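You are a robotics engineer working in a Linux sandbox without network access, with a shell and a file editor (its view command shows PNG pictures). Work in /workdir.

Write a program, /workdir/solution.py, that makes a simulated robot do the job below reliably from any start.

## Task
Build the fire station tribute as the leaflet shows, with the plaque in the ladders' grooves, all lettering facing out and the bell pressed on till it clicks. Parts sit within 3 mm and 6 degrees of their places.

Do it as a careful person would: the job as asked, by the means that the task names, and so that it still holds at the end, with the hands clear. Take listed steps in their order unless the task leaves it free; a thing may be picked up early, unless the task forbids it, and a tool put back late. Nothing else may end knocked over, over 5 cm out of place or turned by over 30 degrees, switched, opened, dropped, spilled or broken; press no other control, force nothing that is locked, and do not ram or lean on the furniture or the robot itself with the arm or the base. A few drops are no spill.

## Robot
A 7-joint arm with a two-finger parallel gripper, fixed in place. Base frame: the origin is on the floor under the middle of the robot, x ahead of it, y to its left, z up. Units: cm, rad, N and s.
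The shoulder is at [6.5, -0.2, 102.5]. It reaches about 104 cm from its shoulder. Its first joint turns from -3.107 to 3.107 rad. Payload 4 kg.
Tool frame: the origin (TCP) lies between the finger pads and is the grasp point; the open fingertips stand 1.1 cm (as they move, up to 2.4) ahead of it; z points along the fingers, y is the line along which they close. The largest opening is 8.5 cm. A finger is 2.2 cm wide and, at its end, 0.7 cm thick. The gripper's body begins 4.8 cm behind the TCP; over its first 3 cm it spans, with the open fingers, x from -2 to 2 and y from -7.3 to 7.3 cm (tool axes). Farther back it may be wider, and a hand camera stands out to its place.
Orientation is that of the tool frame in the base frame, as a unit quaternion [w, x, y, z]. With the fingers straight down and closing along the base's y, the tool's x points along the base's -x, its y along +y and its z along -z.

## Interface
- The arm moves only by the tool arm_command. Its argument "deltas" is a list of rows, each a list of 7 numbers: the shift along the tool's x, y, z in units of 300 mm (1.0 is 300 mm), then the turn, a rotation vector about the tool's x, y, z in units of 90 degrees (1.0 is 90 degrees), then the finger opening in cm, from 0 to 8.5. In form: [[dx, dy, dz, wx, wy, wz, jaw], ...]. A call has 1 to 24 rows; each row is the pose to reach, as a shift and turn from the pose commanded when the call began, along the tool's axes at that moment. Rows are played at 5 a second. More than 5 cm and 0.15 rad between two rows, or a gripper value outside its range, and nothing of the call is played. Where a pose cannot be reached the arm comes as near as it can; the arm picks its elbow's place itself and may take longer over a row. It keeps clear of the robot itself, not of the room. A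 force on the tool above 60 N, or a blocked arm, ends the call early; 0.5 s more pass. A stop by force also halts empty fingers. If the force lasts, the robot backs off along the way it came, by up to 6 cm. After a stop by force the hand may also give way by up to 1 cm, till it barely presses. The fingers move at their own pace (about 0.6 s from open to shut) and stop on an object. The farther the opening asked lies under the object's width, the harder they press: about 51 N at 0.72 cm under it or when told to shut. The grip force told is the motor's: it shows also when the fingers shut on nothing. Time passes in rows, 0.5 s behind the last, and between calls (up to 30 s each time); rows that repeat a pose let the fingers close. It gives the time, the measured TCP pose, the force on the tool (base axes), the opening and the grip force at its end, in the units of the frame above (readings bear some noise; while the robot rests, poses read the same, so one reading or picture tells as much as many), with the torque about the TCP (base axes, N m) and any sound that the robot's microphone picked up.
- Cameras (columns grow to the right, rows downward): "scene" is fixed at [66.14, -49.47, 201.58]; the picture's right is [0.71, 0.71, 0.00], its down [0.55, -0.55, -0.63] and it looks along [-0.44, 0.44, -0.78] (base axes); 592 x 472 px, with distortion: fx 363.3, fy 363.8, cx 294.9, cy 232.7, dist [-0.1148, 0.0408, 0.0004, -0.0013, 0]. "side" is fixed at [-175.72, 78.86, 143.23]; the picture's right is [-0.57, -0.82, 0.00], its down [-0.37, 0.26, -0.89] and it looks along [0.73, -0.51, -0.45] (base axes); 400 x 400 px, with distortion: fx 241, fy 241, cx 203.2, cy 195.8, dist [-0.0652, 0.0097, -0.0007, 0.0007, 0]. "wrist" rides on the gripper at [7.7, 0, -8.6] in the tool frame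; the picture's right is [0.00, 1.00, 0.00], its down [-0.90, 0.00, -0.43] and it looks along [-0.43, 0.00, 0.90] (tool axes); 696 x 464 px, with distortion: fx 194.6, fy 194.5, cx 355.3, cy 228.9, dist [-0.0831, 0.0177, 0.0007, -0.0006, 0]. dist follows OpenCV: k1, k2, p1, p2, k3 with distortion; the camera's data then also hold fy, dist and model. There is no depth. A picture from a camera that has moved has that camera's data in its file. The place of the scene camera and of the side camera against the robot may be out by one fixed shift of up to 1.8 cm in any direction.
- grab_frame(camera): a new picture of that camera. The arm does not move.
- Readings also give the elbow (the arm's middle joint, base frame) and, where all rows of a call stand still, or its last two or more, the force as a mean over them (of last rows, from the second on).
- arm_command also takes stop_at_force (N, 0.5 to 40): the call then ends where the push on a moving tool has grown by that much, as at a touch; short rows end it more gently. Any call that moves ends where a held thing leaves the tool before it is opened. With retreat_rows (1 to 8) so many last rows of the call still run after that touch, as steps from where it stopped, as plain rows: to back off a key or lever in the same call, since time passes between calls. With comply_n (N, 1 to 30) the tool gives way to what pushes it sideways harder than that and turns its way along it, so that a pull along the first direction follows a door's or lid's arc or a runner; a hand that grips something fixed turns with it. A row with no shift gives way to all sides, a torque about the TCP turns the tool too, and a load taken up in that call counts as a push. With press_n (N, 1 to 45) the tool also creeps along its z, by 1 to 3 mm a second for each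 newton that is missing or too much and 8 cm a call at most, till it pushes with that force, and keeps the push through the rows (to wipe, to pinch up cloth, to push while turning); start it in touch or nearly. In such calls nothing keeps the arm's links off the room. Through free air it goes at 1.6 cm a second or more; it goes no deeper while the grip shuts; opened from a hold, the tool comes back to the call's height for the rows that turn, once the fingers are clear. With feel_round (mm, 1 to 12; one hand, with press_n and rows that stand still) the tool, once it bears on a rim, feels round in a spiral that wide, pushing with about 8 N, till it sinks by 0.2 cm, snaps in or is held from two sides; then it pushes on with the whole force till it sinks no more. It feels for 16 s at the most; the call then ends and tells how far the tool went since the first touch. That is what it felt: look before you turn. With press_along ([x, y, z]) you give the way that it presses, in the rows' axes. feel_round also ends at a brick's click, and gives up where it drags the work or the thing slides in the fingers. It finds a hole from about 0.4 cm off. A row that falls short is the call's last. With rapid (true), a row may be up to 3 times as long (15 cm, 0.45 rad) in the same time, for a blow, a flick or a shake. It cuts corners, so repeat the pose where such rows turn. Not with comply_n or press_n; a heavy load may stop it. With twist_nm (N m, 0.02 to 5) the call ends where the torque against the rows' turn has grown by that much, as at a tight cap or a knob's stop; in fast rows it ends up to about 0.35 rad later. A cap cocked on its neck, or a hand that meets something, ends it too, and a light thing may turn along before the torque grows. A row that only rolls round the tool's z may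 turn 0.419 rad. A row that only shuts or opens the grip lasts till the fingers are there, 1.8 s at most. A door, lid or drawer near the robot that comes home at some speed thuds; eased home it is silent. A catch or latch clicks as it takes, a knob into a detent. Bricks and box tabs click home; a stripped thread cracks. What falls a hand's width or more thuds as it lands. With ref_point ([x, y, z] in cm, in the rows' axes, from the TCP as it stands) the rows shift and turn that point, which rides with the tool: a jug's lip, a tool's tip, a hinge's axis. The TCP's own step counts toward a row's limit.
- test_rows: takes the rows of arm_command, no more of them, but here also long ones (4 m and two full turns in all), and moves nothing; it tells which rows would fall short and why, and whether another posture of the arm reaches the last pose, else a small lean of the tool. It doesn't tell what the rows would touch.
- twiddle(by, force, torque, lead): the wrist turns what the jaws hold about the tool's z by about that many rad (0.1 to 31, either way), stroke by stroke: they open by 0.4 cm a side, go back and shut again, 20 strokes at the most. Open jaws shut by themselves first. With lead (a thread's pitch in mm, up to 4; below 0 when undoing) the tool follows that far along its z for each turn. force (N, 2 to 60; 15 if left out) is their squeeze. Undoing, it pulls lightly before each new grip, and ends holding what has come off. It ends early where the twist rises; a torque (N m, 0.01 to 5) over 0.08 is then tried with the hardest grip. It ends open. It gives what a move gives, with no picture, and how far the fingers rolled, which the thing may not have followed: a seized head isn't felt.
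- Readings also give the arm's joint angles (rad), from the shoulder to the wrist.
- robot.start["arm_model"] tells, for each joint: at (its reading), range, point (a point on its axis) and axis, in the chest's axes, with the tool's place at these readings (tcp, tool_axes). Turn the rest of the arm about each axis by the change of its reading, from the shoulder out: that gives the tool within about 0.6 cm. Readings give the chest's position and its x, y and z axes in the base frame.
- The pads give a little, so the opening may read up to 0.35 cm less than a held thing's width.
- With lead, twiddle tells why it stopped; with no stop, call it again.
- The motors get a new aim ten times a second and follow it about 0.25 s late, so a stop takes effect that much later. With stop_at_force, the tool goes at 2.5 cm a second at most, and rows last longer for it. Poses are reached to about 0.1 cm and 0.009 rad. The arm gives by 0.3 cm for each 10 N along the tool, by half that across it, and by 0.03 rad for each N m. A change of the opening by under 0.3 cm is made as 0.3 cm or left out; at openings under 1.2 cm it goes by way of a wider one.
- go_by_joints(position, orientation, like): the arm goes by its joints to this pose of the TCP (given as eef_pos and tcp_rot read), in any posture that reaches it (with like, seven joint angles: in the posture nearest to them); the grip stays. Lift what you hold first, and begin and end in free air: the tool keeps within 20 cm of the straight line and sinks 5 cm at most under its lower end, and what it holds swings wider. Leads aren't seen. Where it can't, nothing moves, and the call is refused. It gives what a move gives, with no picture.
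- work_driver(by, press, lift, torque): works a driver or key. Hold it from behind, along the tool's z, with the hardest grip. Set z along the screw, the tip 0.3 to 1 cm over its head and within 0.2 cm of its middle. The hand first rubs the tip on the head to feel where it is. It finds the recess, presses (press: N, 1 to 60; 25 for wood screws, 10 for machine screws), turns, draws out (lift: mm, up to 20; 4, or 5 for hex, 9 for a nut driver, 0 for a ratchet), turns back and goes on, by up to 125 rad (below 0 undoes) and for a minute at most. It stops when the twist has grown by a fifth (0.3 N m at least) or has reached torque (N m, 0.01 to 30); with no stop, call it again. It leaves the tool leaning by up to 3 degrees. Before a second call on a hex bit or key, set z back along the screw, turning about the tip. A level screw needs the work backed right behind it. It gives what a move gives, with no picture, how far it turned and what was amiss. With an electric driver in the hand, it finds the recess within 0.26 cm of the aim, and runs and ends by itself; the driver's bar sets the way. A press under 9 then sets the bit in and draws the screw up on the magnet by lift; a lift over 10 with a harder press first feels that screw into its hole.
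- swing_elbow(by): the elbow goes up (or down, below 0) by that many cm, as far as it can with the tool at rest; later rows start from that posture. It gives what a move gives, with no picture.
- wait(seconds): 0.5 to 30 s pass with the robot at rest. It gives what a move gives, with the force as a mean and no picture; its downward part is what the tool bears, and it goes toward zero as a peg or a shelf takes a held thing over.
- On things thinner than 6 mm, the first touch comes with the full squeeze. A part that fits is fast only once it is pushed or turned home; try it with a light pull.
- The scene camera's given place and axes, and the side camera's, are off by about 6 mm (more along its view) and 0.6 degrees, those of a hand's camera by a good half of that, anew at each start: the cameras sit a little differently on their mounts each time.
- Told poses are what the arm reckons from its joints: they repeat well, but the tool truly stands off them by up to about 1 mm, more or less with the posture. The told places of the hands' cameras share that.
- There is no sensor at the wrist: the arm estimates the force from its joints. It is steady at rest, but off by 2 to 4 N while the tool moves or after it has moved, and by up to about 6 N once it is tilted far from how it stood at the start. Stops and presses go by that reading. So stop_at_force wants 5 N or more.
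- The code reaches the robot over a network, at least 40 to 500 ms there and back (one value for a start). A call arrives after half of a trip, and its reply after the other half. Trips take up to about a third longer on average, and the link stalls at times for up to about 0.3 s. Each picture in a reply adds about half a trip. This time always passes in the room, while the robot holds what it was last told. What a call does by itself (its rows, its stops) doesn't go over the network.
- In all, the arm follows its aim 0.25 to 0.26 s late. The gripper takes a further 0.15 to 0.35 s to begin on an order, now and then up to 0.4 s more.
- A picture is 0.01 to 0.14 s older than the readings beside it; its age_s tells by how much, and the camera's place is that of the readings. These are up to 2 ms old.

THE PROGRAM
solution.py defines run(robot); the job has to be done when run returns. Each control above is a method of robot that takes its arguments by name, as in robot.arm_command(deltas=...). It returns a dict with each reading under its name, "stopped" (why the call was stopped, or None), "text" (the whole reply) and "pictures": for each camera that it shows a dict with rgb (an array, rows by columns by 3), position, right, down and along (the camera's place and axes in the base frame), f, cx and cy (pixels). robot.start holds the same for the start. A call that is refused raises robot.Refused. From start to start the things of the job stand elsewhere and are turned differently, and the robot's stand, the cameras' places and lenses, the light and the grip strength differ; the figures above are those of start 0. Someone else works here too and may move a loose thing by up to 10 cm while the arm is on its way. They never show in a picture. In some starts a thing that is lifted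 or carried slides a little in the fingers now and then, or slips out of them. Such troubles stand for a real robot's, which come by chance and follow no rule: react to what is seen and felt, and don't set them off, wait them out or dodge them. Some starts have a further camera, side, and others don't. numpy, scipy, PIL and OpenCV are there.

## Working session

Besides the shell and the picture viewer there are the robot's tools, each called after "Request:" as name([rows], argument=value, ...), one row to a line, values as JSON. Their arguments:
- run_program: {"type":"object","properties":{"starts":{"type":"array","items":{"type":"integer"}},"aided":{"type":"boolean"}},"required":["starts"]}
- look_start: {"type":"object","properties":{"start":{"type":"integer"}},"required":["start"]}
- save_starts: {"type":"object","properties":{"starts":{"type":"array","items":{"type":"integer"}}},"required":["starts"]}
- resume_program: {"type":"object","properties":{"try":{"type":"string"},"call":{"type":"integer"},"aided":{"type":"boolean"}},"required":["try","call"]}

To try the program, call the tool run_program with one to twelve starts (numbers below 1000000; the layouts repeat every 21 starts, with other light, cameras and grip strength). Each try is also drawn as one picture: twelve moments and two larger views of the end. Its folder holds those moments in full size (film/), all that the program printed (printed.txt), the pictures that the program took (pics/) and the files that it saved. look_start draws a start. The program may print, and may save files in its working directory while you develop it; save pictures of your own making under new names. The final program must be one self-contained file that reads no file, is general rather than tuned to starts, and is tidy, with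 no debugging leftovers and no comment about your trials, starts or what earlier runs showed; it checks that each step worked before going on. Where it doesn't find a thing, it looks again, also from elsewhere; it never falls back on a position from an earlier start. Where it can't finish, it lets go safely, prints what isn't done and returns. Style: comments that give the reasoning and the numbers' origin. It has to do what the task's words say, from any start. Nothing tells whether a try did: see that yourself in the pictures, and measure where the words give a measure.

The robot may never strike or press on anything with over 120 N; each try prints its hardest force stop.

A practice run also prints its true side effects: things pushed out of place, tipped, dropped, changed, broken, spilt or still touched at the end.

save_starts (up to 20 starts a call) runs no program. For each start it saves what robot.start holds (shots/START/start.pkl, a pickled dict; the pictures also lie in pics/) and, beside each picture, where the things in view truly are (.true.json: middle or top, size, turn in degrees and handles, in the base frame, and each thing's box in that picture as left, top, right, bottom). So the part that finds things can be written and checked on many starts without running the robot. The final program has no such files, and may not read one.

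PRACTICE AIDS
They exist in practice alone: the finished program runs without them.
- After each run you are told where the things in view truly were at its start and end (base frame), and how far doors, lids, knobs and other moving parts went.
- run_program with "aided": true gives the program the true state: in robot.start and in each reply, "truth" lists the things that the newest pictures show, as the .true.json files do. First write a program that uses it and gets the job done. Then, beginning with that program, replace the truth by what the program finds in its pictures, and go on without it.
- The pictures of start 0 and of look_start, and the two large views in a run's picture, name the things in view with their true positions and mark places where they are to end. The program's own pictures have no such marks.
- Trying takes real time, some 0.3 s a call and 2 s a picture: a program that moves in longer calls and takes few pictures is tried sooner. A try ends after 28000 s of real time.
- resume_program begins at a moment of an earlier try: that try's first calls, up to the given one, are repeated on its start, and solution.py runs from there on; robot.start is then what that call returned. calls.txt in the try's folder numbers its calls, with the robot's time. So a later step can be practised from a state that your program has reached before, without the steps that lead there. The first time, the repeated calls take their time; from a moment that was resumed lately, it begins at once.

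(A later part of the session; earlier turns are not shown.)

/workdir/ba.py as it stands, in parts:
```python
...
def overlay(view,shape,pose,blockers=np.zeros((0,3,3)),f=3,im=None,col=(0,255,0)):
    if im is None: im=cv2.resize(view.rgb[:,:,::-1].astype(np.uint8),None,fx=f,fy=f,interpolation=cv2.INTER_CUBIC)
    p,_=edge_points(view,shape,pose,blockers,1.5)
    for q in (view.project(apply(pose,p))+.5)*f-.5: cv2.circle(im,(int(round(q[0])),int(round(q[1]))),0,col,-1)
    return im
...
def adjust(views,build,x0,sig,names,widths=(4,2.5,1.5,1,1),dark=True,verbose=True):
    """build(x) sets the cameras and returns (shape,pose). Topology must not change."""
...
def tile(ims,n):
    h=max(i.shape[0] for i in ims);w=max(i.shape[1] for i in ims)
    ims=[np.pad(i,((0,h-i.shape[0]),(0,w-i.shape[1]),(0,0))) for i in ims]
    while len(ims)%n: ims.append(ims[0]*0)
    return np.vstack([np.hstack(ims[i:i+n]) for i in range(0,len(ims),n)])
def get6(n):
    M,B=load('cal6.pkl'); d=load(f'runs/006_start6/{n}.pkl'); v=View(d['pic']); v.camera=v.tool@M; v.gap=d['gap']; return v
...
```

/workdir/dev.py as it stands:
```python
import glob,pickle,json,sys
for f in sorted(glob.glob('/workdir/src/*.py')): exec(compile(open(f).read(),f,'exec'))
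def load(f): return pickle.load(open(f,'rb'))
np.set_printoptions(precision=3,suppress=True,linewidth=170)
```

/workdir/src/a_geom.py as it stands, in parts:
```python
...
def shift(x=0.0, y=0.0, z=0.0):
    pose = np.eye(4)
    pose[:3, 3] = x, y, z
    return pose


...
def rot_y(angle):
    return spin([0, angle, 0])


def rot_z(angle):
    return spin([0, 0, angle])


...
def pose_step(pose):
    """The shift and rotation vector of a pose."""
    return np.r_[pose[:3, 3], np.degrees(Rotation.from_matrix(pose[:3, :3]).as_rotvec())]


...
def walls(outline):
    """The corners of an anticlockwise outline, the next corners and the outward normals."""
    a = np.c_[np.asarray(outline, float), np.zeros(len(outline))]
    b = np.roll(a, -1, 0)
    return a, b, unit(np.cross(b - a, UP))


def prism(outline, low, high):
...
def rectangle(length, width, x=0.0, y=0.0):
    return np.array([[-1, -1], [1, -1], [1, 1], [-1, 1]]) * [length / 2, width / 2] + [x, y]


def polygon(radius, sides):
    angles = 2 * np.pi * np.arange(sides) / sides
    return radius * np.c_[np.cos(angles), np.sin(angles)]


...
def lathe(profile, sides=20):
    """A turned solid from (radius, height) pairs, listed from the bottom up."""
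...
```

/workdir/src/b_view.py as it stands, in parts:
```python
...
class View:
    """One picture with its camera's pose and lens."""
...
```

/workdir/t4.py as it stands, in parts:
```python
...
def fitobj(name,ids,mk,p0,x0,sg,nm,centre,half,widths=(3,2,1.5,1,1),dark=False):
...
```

View /workdir/pics/m.png

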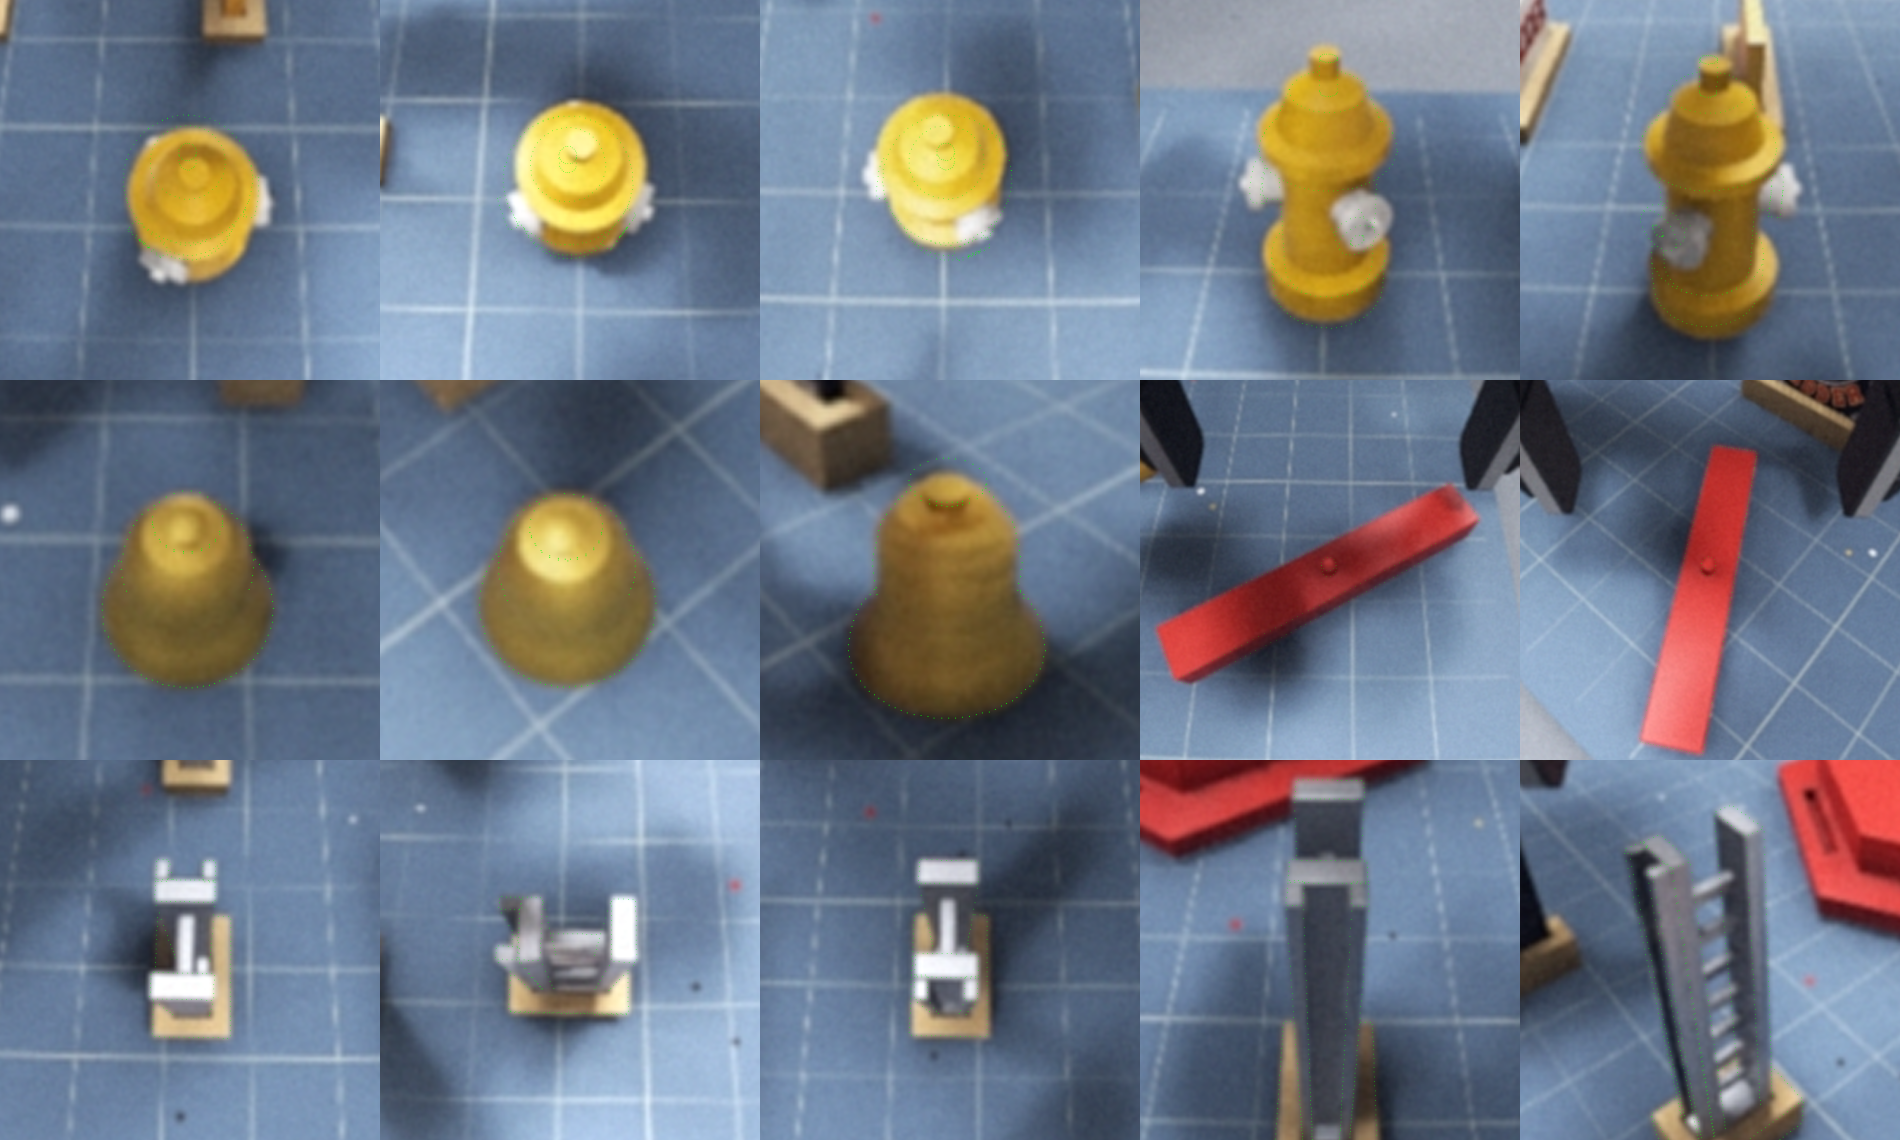

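```bash
cd /workdir; sed -i 's/cv2.circle(im,(int(round(q\[0\])),int(round(q\[1\]))),0,col,-1)/cv2.circle(im,(int(round(q[0])),int(round(q[1]))),int(f>3),col,-1)/; s/pose,blockers,1.5)/pose,blockers,1.0)/' ba.py; cat > t5.py <<'E'
from t4 import *
def hyd(x):
    s=lathe([(x[0],0),(x[0],x[1]),(x[2],x[3]),(x[2],x[4]),(x[5],x[4]+.001),(x[5],x[6]),(x[7],x[8]),(x[9],x[10]),(x[11],x[12]),(x[11],x[21])],24)
    for k in range(3):
        s=s+lathe([(x[13],0.7),(x[13],x[14]),(x[18+k],x[14]+.001),(x[18+k],x[15]),(0.13,x[15]+.001),(.13,x[16])],12).at(rot_z(120*k-90)@shift(0,0,x[17])@rot_y(90))
    return s
ims=[]
for ids,p in (([3,4,5],[-30.2,-11.8,0,-128]),([0,1,2],[-30.2,-11.7,0,-132])):
    ims+=fitobj('hyd',ids,hyd,p,[1.25,.65,.8,.85,3.75,1.2,3.9,.85,4.05,.65,4.75,.25,5.05,.36,1.15,1.4,1.55,2.7,.47,.47,.47,5.45],[.06]*22,'R h r h2 h3 Rf h4 rd h5 rd2 h6 rk h7 rn l1 l2 l3 hn ra rb rc top'.split(),[0,0,2.7],300,widths=(4,3,2,1.5,1,1))
def bell(x): return lathe([(x[0],0),(x[1],.25),(x[2],.6),(x[3],1.0),(x[4],1.5),(x[5],2.0),(x[6],2.3),(x[7],x[8]),(x[9],x[8]+.05),(x[9],x[10])],24)
ims+=fitobj('bell',range(3),bell,[29.2,-5.3,0,0],[1.4,1.33,1.12,.97,.88,.83,.66,.4,2.45,.25,2.7],[.02]+[.05]*10,'0 .25 .6 1 1.5 2 2.3 r h rk top'.split(),[0,0,1.4],220)
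cv2.imwrite('pics/m.png',tile(ims,5))
E
python3 t5.py
```

```text
med abs 0.3014166206981952 [0.64, 0.23, 0.23]
u=-30.387±0.020; v=-11.952±0.018; z=0.017±0.016; yaw=-118.326±0.279; R=1.325±0.005; h=0.752±0.014; r=0.877±0.006; h2=0.832±0.018; h3=3.885±0.014; Rf=1.209±0.005; h4=3.891±0.013; rd=0.870±0.021; h5=4.055±0.058; rd2=0.692±0.015; h6=4.733±0.025; rk=0.248±0.004; h7=5.042±0.015; rn=0.265±0.020; l1=1.027±0.011; l2=1.492±0.007; l3=1.600±0.009; hn=2.729±0.013; ra=0.510±0.012; rb=0.417±0.009; rc=0.354±0.010; top=5.421±0.014
med abs 0.5570275679086204 [0.34, 0.73, 0.79]
u=-30.350±0.018; v=-11.843±0.018; z=-0.025±0.019; yaw=-133.903±0.494; R=1.023±0.014; h=0.650±0.060; r=0.800±0.060; h2=0.850±0.060; h3=3.730±0.037; Rf=1.260±0.005; h4=3.748±0.037; rd=0.850±0.060; h5=4.050±0.060; rd2=0.650±0.060; h6=4.750±0.060; rk=0.536±0.007; h7=5.050±0.060; rn=0.330±0.018; l1=1.263±0.010; l2=1.303±0.009; l3=1.308±0.010; hn=2.690±0.050; ra=0.444±0.033; rb=0.473±0.052; rc=0.414±0.025; top=5.385±0.039
med abs 0.2542378869486458 [0.28, 0.31, 0.23]
u=29.214±0.022; v=-5.307±0.019; z=0.013±0.019; yaw=-0.349±1.936; 0=1.417±0.006; .25=1.332±0.016; .6=1.093±0.026; 1=0.953±0.022; 1.5=0.950±0.013; 2=0.863±0.010; 2.3=0.683±0.018; r=0.405±0.021; h=2.597±0.016; rk=0.280±0.005; top=2.679±0.016
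```

View /workdir/pics/m.png

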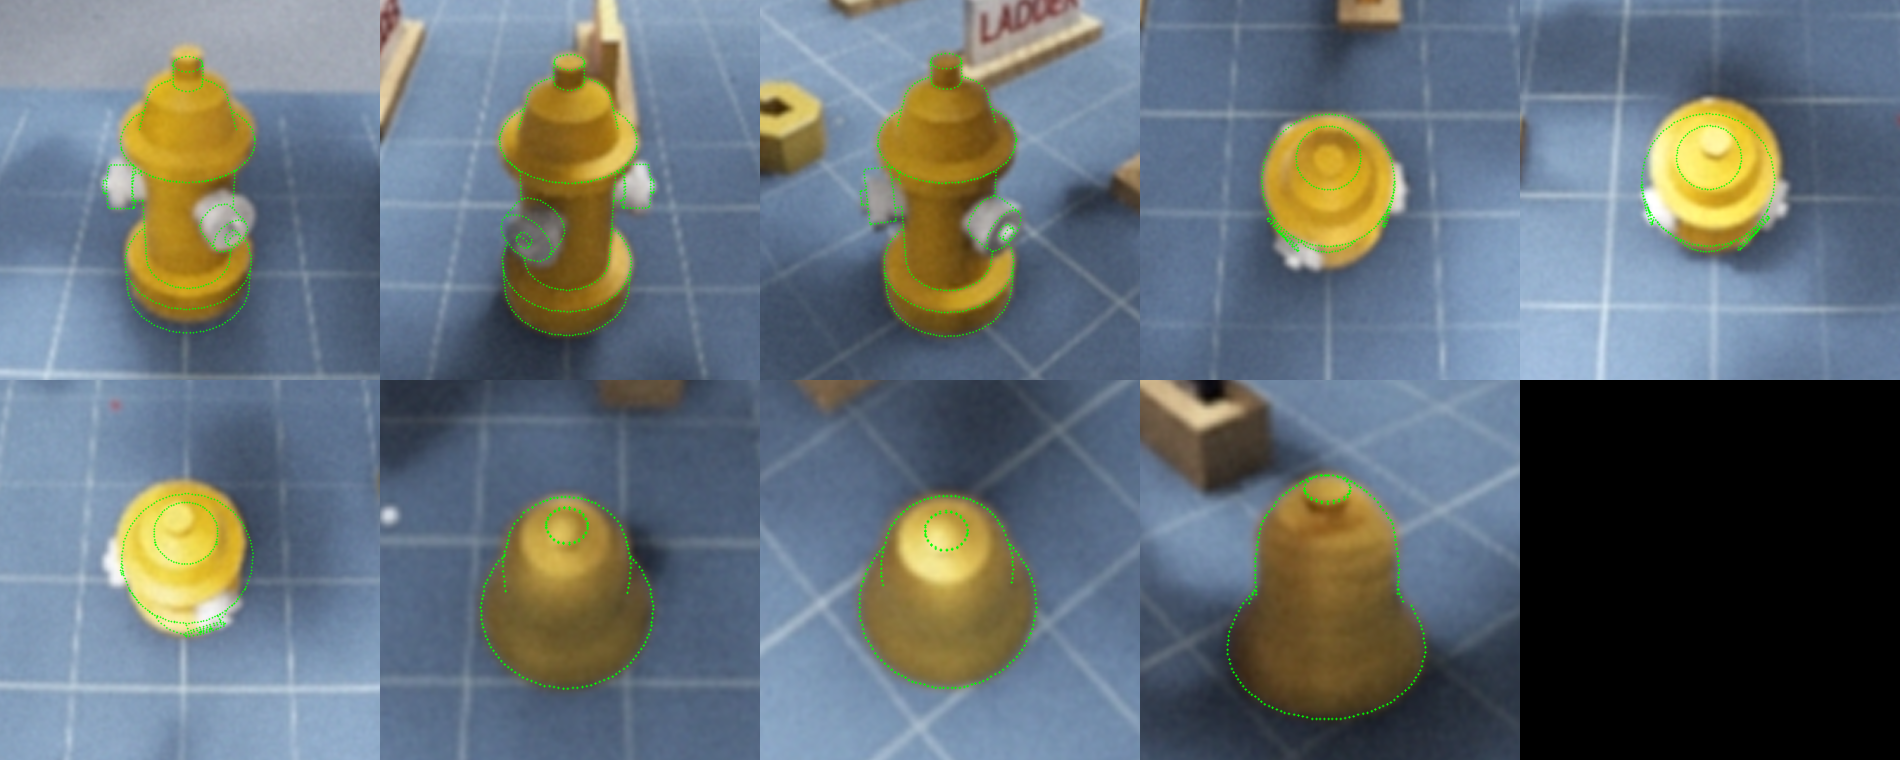

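```bash
cd /workdir; cat > t6.py <<'E'
from t4 import *
TWO=np.array([(-1.2,-1.7),(1.2,-1.7),(1.2,-1.0),(-0.55,-1.0),(1.2,0.1),(1.2,1.2),(0.7,1.7),(-0.7,1.7),(-1.2,1.2),(-1.2,0.6),(-0.45,0.6),(-0.45,0.98),(0.45,0.98),(0.45,0.48),(-1.2,-0.3)])
FOUR=np.array([(0.05,-1.7),(0.8,-1.7),(0.8,-1.0),(1.25,-1.0),(1.25,-0.3),(0.8,-0.3),(0.8,1.7),(-0.15,1.7),(-1.25,-0.3),(-1.25,-1.0),(0.05,-1.0)])
ims=[]
ims+=fitobj('two',range(4),lambda x:prism(TWO+x[:30].reshape(-1,2),0,x[30]),[-31.7,-5.5,0,-83],[0]*30+[1.4],[.1]*31,[str(i//2)+'xy'[i%2] for i in range(30)]+['h'],[0,0,1],240)[:3]
HOLE=np.array([(-.5,-.3),(.05,-.3),(.05,.75)])
ims+=fitobj('four',range(5),lambda x:prism(FOUR+x[:22].reshape(-1,2),0,x[22])+rim(HOLE+x[23:].reshape(-1,2),x[22]),[-15.7,-2.1,0,-99],[0]*22+[1.4]+[0]*6,[.1]*29,[str(i//2)+'xy'[i%2] for i in range(22)]+['h']+list('abcdef'),[0,0,1],240)[:3]
ims+=fitobj('plate',range(5),lambda x:box(x[0],x[1],0,x[2])+box(x[3],x[4],0,x[5],x[6],x[7]),[-22.5,-6.1,0,0],[5,.5,3,6.1,1.6,.8,0,0],[.2]*8,'l w h hl hw hh du dv'.split(),[0,0,1.5],300)[:3]
ims+=fitobj('plq',range(4),lambda x:box(x[0],x[1],0,x[2])+box(x[3],x[4],0,x[5],x[6],x[7]),[21.5,-4.1,0,0],[6.1,.4,7.4,7.2,1.5,1.4,0,0],[.2]*8,'l w h hl hw hh du dv'.split(),[0,0,4],360)[:3]
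cv2.imwrite('pics/m.png',tile(ims,6)[::1,::1])
# pockets
D=[load(f'runs/004_start0/b{i}.pkl') for i in range(20)]
views=[View(d['pic']) for d in D]; x,cams,pose=load('cal0.pkl')
for v,c in zip(views,cams): v.camera=c
def grow(o,c):
    a,b,n=walls(o); m=np.roll(n,1,0); return (a+c*(n+m)/(1+(n*m).sum(1))[:,None])[:,:2]
def build(x):
    sh=rim(grow(TWO,x[2])+x[:2],3)+rim(grow(FOUR,x[5])+x[3:5],3)+rim(polygon(x[8],6)+x[6:8],3)
    for k in (-60,0,60): sh=sh+rim(rectangle(x[9],x[10],x[12+k//60+1],-x[11]),1.2).at(rot_z(k))
    sh.faces=prism(polygon(8,6),1.2,3).faces
    return sh,pose
adjust(views[5:16],build,[-1.6,-4.2,.04,1.63,-4.2,.04,-5.2,-1.8,1.55,5.1,.6,7.7,0,0,0],[.2]*15,'u2 v2 c2 u4 v4 c4 uh vh Rh sl sw sr o1 o2 o3'.split(),widths=(2,1.5,1,1))
E
python3 t6.py | sed 's/±[0-9.]*//g'
```

```text
med abs 0.16630798509065964 [0.2, 0.14, 0.15, 0.18]
u=-31.777; v=-5.512; z=0.003; yaw=-83.801; 0x=0.095; 0y=-0.021; 1x=0.024; 1y=0.041; 2x=0.003; 2y=-0.009; 3x=-0.339; 3y=-0.013; 4x=-0.017; 4y=0.035; 5x=-0.020; 5y=-0.001; 6x=0.002; 6y=-0.011; 7x=0.032; 7y=-0.035; 8x=0.030; 8y=-0.031; 9x=0.064; 9y=-0.030; 10x=-0.022; 10y=0.017; 11x=0.004; 11y=0.020; 12x=0.037; 12y=0.042; 13x=0.057; 13y=0.031; 14x=0.047; 14y=-0.040; h=1.357
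med abs 0.12187278321100563 [0.13, 0.1, 0.11, 0.14, 0.15]
u=-15.740; v=-2.047; z=0.018; yaw=-99.504; 0x=0.009; 0y=-0.006; 1x=0.002; 1y=-0.009; 2x=-0.013; 2y=-0.004; 3x=-0.014; 3y=0.001; 4x=-0.002; 4y=-0.023; 5x=0.002; 5y=0.012; 6x=-0.023; 6y=-0.006; 7x=0.004; 7y=0.002; 8x=0.005; 8y=0.010; 9x=0.008; 9y=-0.009; 10x=0.003; 10y=-0.014; h=1.343; a=-0.008; b=-0.018; c=-0.001; d=-0.001; e=0.027; f=0.064
med abs 0.14883983500008768 [0.13, 0.15, 0.18, 0.12, 0.15]
u=-22.571; v=-6.005; z=0.041; yaw=-0.006; l=4.960; w=0.495; h=2.918; hl=6.168; hw=1.670; hh=0.616; du=0.009; dv=-0.001
med abs 0.1430923180110288 [0.15, 0.13, 0.16, 0.14]
u=21.527; v=-3.988; z=0.012; yaw=0.003; l=6.075; w=0.401; h=7.337; hl=7.283; hw=1.521; hh=1.291; du=0.010; dv=0.024
med abs 0.19344395222213456 [0.14, 0.25, 0.2, 0.16, 0.18, 0.22, 0.28, 0.15, 0.23, 0.16, 0.21]
u2=-1.617; v2=-4.190; c2=0.073; u4=1.632; v4=-4.198; c4=0.076; uh=-5.191; vh=-1.799; Rh=1.567; sl=5.145; sw=0.662; sr=7.572; o1=0.011; o2=0.007; o3=-0.002
```

View /workdir/pics/m.png

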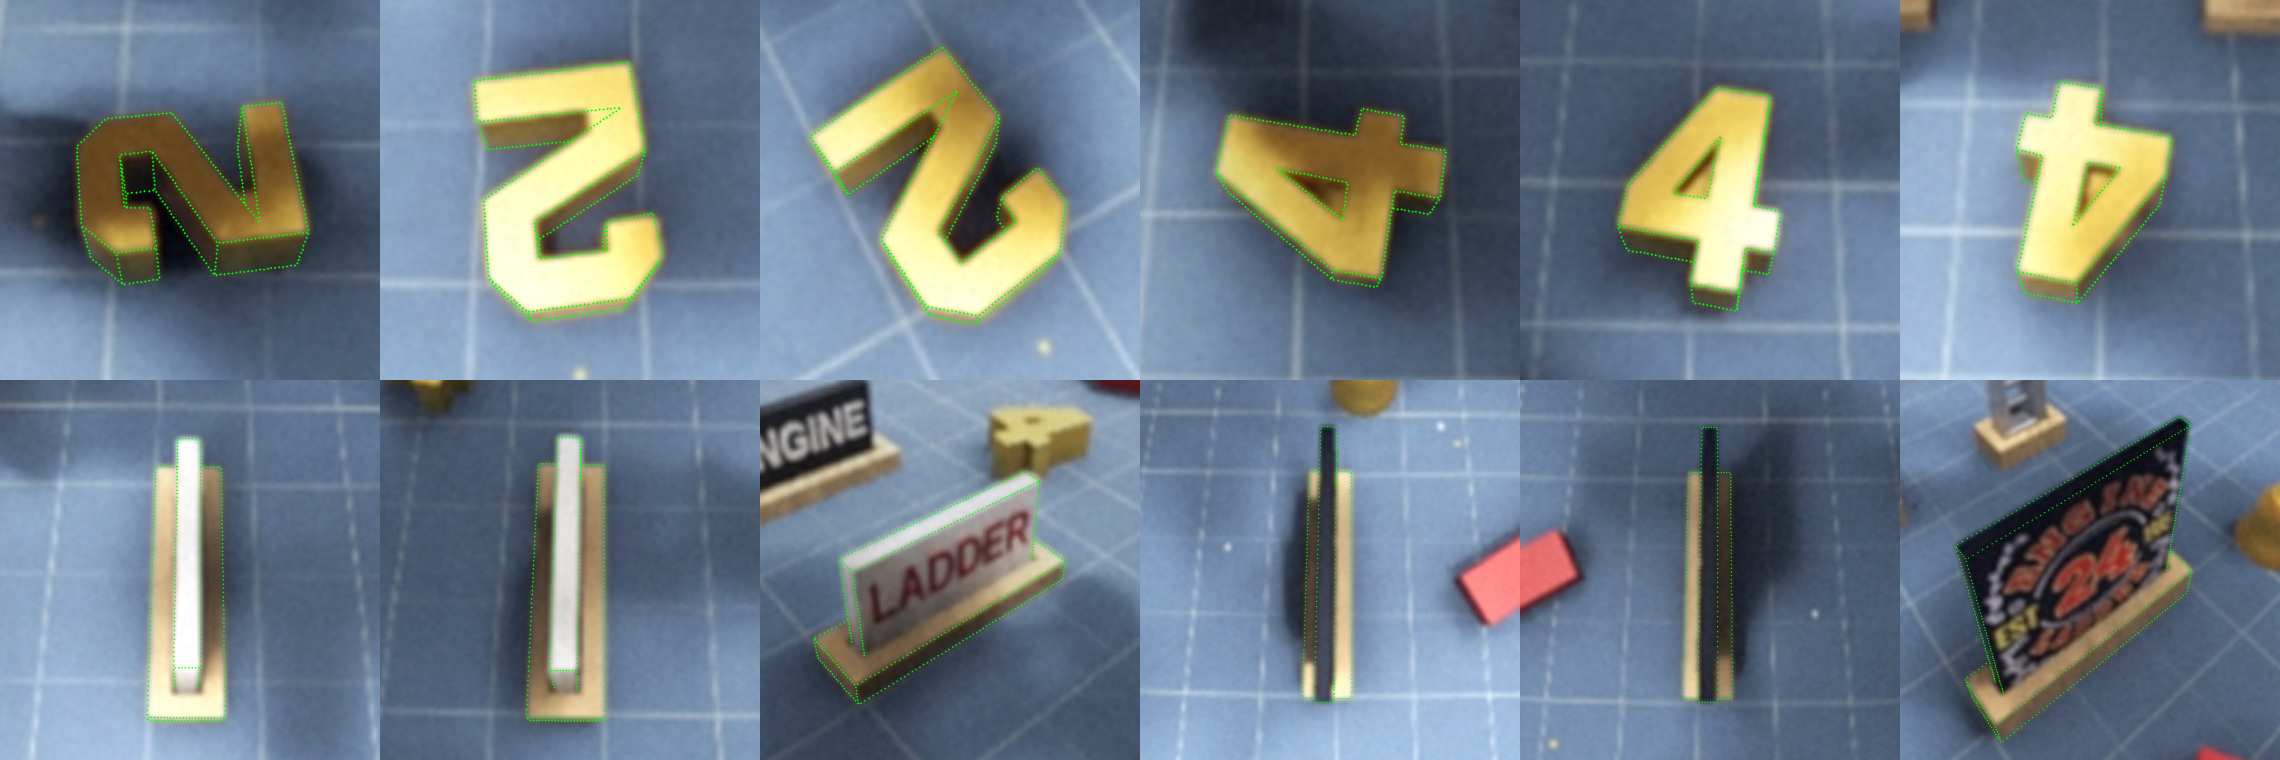

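```bash
cd /workdir; cat > t7.py <<'E'
from ba import *
M,B=load('cal6.pkl')
def tip_ahead(gap): return 1.1+np.sqrt(5.75**2-(gap/2-0.57)**2)-4.4
SIDE=np.eye(4); SIDE[:3,:3]=[[0,0,1],[1,0,0],[0,1,0]]
def slab(outline,half):
    o=cv2.convexHull(np.array(outline,np.float32))[:,0]
    return prism(o,-half,half).at(SIDE)
def finger(gap):
    t=tip_ahead(gap); y=gap/2
    s=slab([(y,t),(y+.7,t),(y+.7,t-3.75),(y,t-3.75)],1.1)
    s+=slab([(y+.7,t-1.5),(y+1.3,t-2.0),(y+3.15,t-4.9),(y+2.9,t-5.6),(y+.2,t-4.9),(y+.2,t-3.8)],1.35)
    s+=slab([(y+.2,t-4.2),(y+1.3,t-4.2),(1.9,-8),(.7,-8)],1.95)
    s+=slab([(y+2,t-5),(y+3.15,t-5),(6.9,-8.5),(3,-8.5)],1.35)
    return s
ims=[]
for g in (8.5,3.4,0):
    v=get6(f'g{g}'); print(v.gap); f=finger(v.gap); sh=f+f.at(rot_z(180))+box(4,4.4,-8,-4.8)
    v.rgb=255*(v.rgb/255)**.6
    ims.append(overlay(v,sh,v.tool,f=3)[700:,330:1750])
cv2.imwrite('pics/m.png',cv2.resize(tile(ims,1),None,fx=.8,fy=.8,interpolation=cv2.INTER_AREA))
E
python3 t7.py
```

```text
8.53
3.39
0.0
```

View /workdir/pics/m.png

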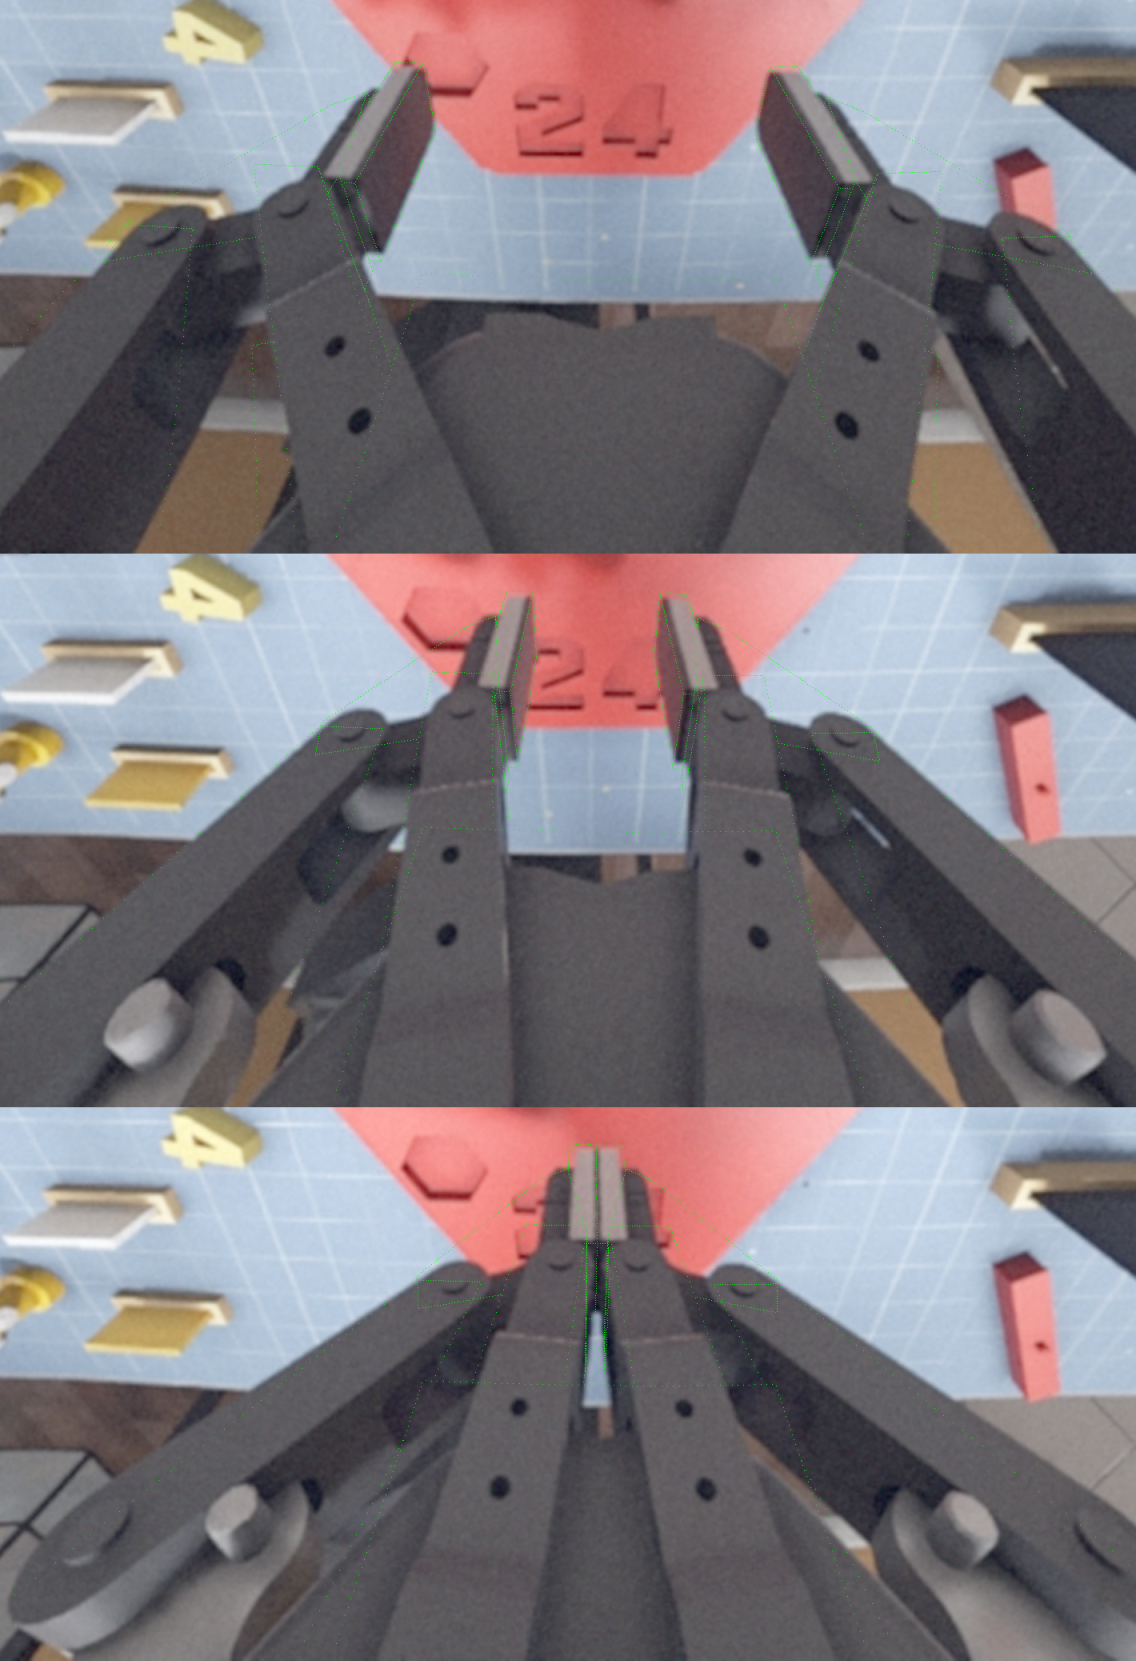

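```bash
cd /workdir; python3 -c "
from ba import *
for i in range(0,20,2):
    d=load(f'runs/004_start0/b{i}.pkl'); v=View(d['pic'])
    T=np.eye(4);T[:3,:3]=d['R'];T[:3,3]=d['p']
    s=pose_step(inv(v.tool)@T); print(T[:3,:3]@s[:3],T[:3,:3]@s[3:],d['pic']['age_s'])
print()
for s in range(20):
    d=load(f'shots/{s}/start.pkl'); v=View(d['pictures']['wrist'])
    im=cv2.blur(v.rgb,(3,3)).reshape(-1,3); r,g,b=im.T
    m=(b>1.25*r)&(g>1.1*r)&(b>70); red=(r>2*g)&(r>100)
    print(s,np.median(im[m],0).round(),m.sum(),np.median(im[red],0).round(),end=' | ')
"

```

```text
[-0.101 -0.032  0.023] [-0.059 -0.157 -0.009] 0.021
[-0.054 -0.042  0.008] [-0.061 -0.104  0.024] 0.019
[-0.085 -0.045  0.039] [-0.031 -0.082  0.027] 0.033
[-0.049 -0.085 -0.012] [-0.044 -0.166  0.09 ] 0.031
[-0.08  -0.02   0.022] [-0.001 -0.065 -0.01 ] 0.034
[-0.079 -0.05   0.005] [ 0.047 -0.076  0.075] 0.022
[-0.062 -0.06   0.019] [-0.086 -0.111  0.016] 0.039
[-0.061 -0.017 -0.011] [-0.076 -0.055  0.004] 0.045
[-0.071 -0.042  0.036] [-0.005 -0.029  0.054] 0.033
[-0.075 -0.044 -0.002] [ 0.019 -0.092 -0.049] 0.026

0 [129. 144. 165.] 14053 [219.  71.  63.] | 1 [126. 150. 179.] 34634 [229.  74.  68.] | 2 [133. 151. 169.] 10669 [238.  81.  71.] | 3 [181. 203. 237.] 10768 [220.  79.  78.] | 4 [125. 154. 191.] 43721 [215.  76.  77.] | 5 [134. 159. 180.] 24294 [239.  96.  87.] | 6 [142. 168. 197.] 33607 [240.  82.  77.] | 7 [ 96. 111. 132.] 29859 [178.  53.  48.] | 8 [122. 147. 169.] 21149 [207.  72.  66.] | 9 [139. 163. 188.] 30026 [238.  77.  69.] | 10 [105. 124. 150.] 30013 [200.  62.  57.] | 11 [146. 170. 190.] 16461 [243.  82.  74.] | 12 [131. 165. 191.] 34117 [222.  83.  76.] | 13 [nan nan nan] 0 [242.  73.  58.] | 14 [137. 158. 177.] 32983 [238.  80.  68.] | 15 [nan nan nan] 0 [249.  92.  80.] | 16 [118.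 138. 160.] 39809 [212.  73.  66.] | 17 [133. 155. 170.] 9028 [232.  91.  81.] | 18 [157. 186. 216.] 36504 [242.  97.  91.] | 19 [151. 175. 192.] 6041 [247.  94.  84.] | 
numpy/_core/fromnumeric.py:3860: RuntimeWarning: Mean of empty slice.
  return _methods._mean(a, axis=axis, dtype=dtype,
numpy/_core/_methods.py:136: RuntimeWarning: invalid value encountered in divide
  ret = um.true_divide(
```

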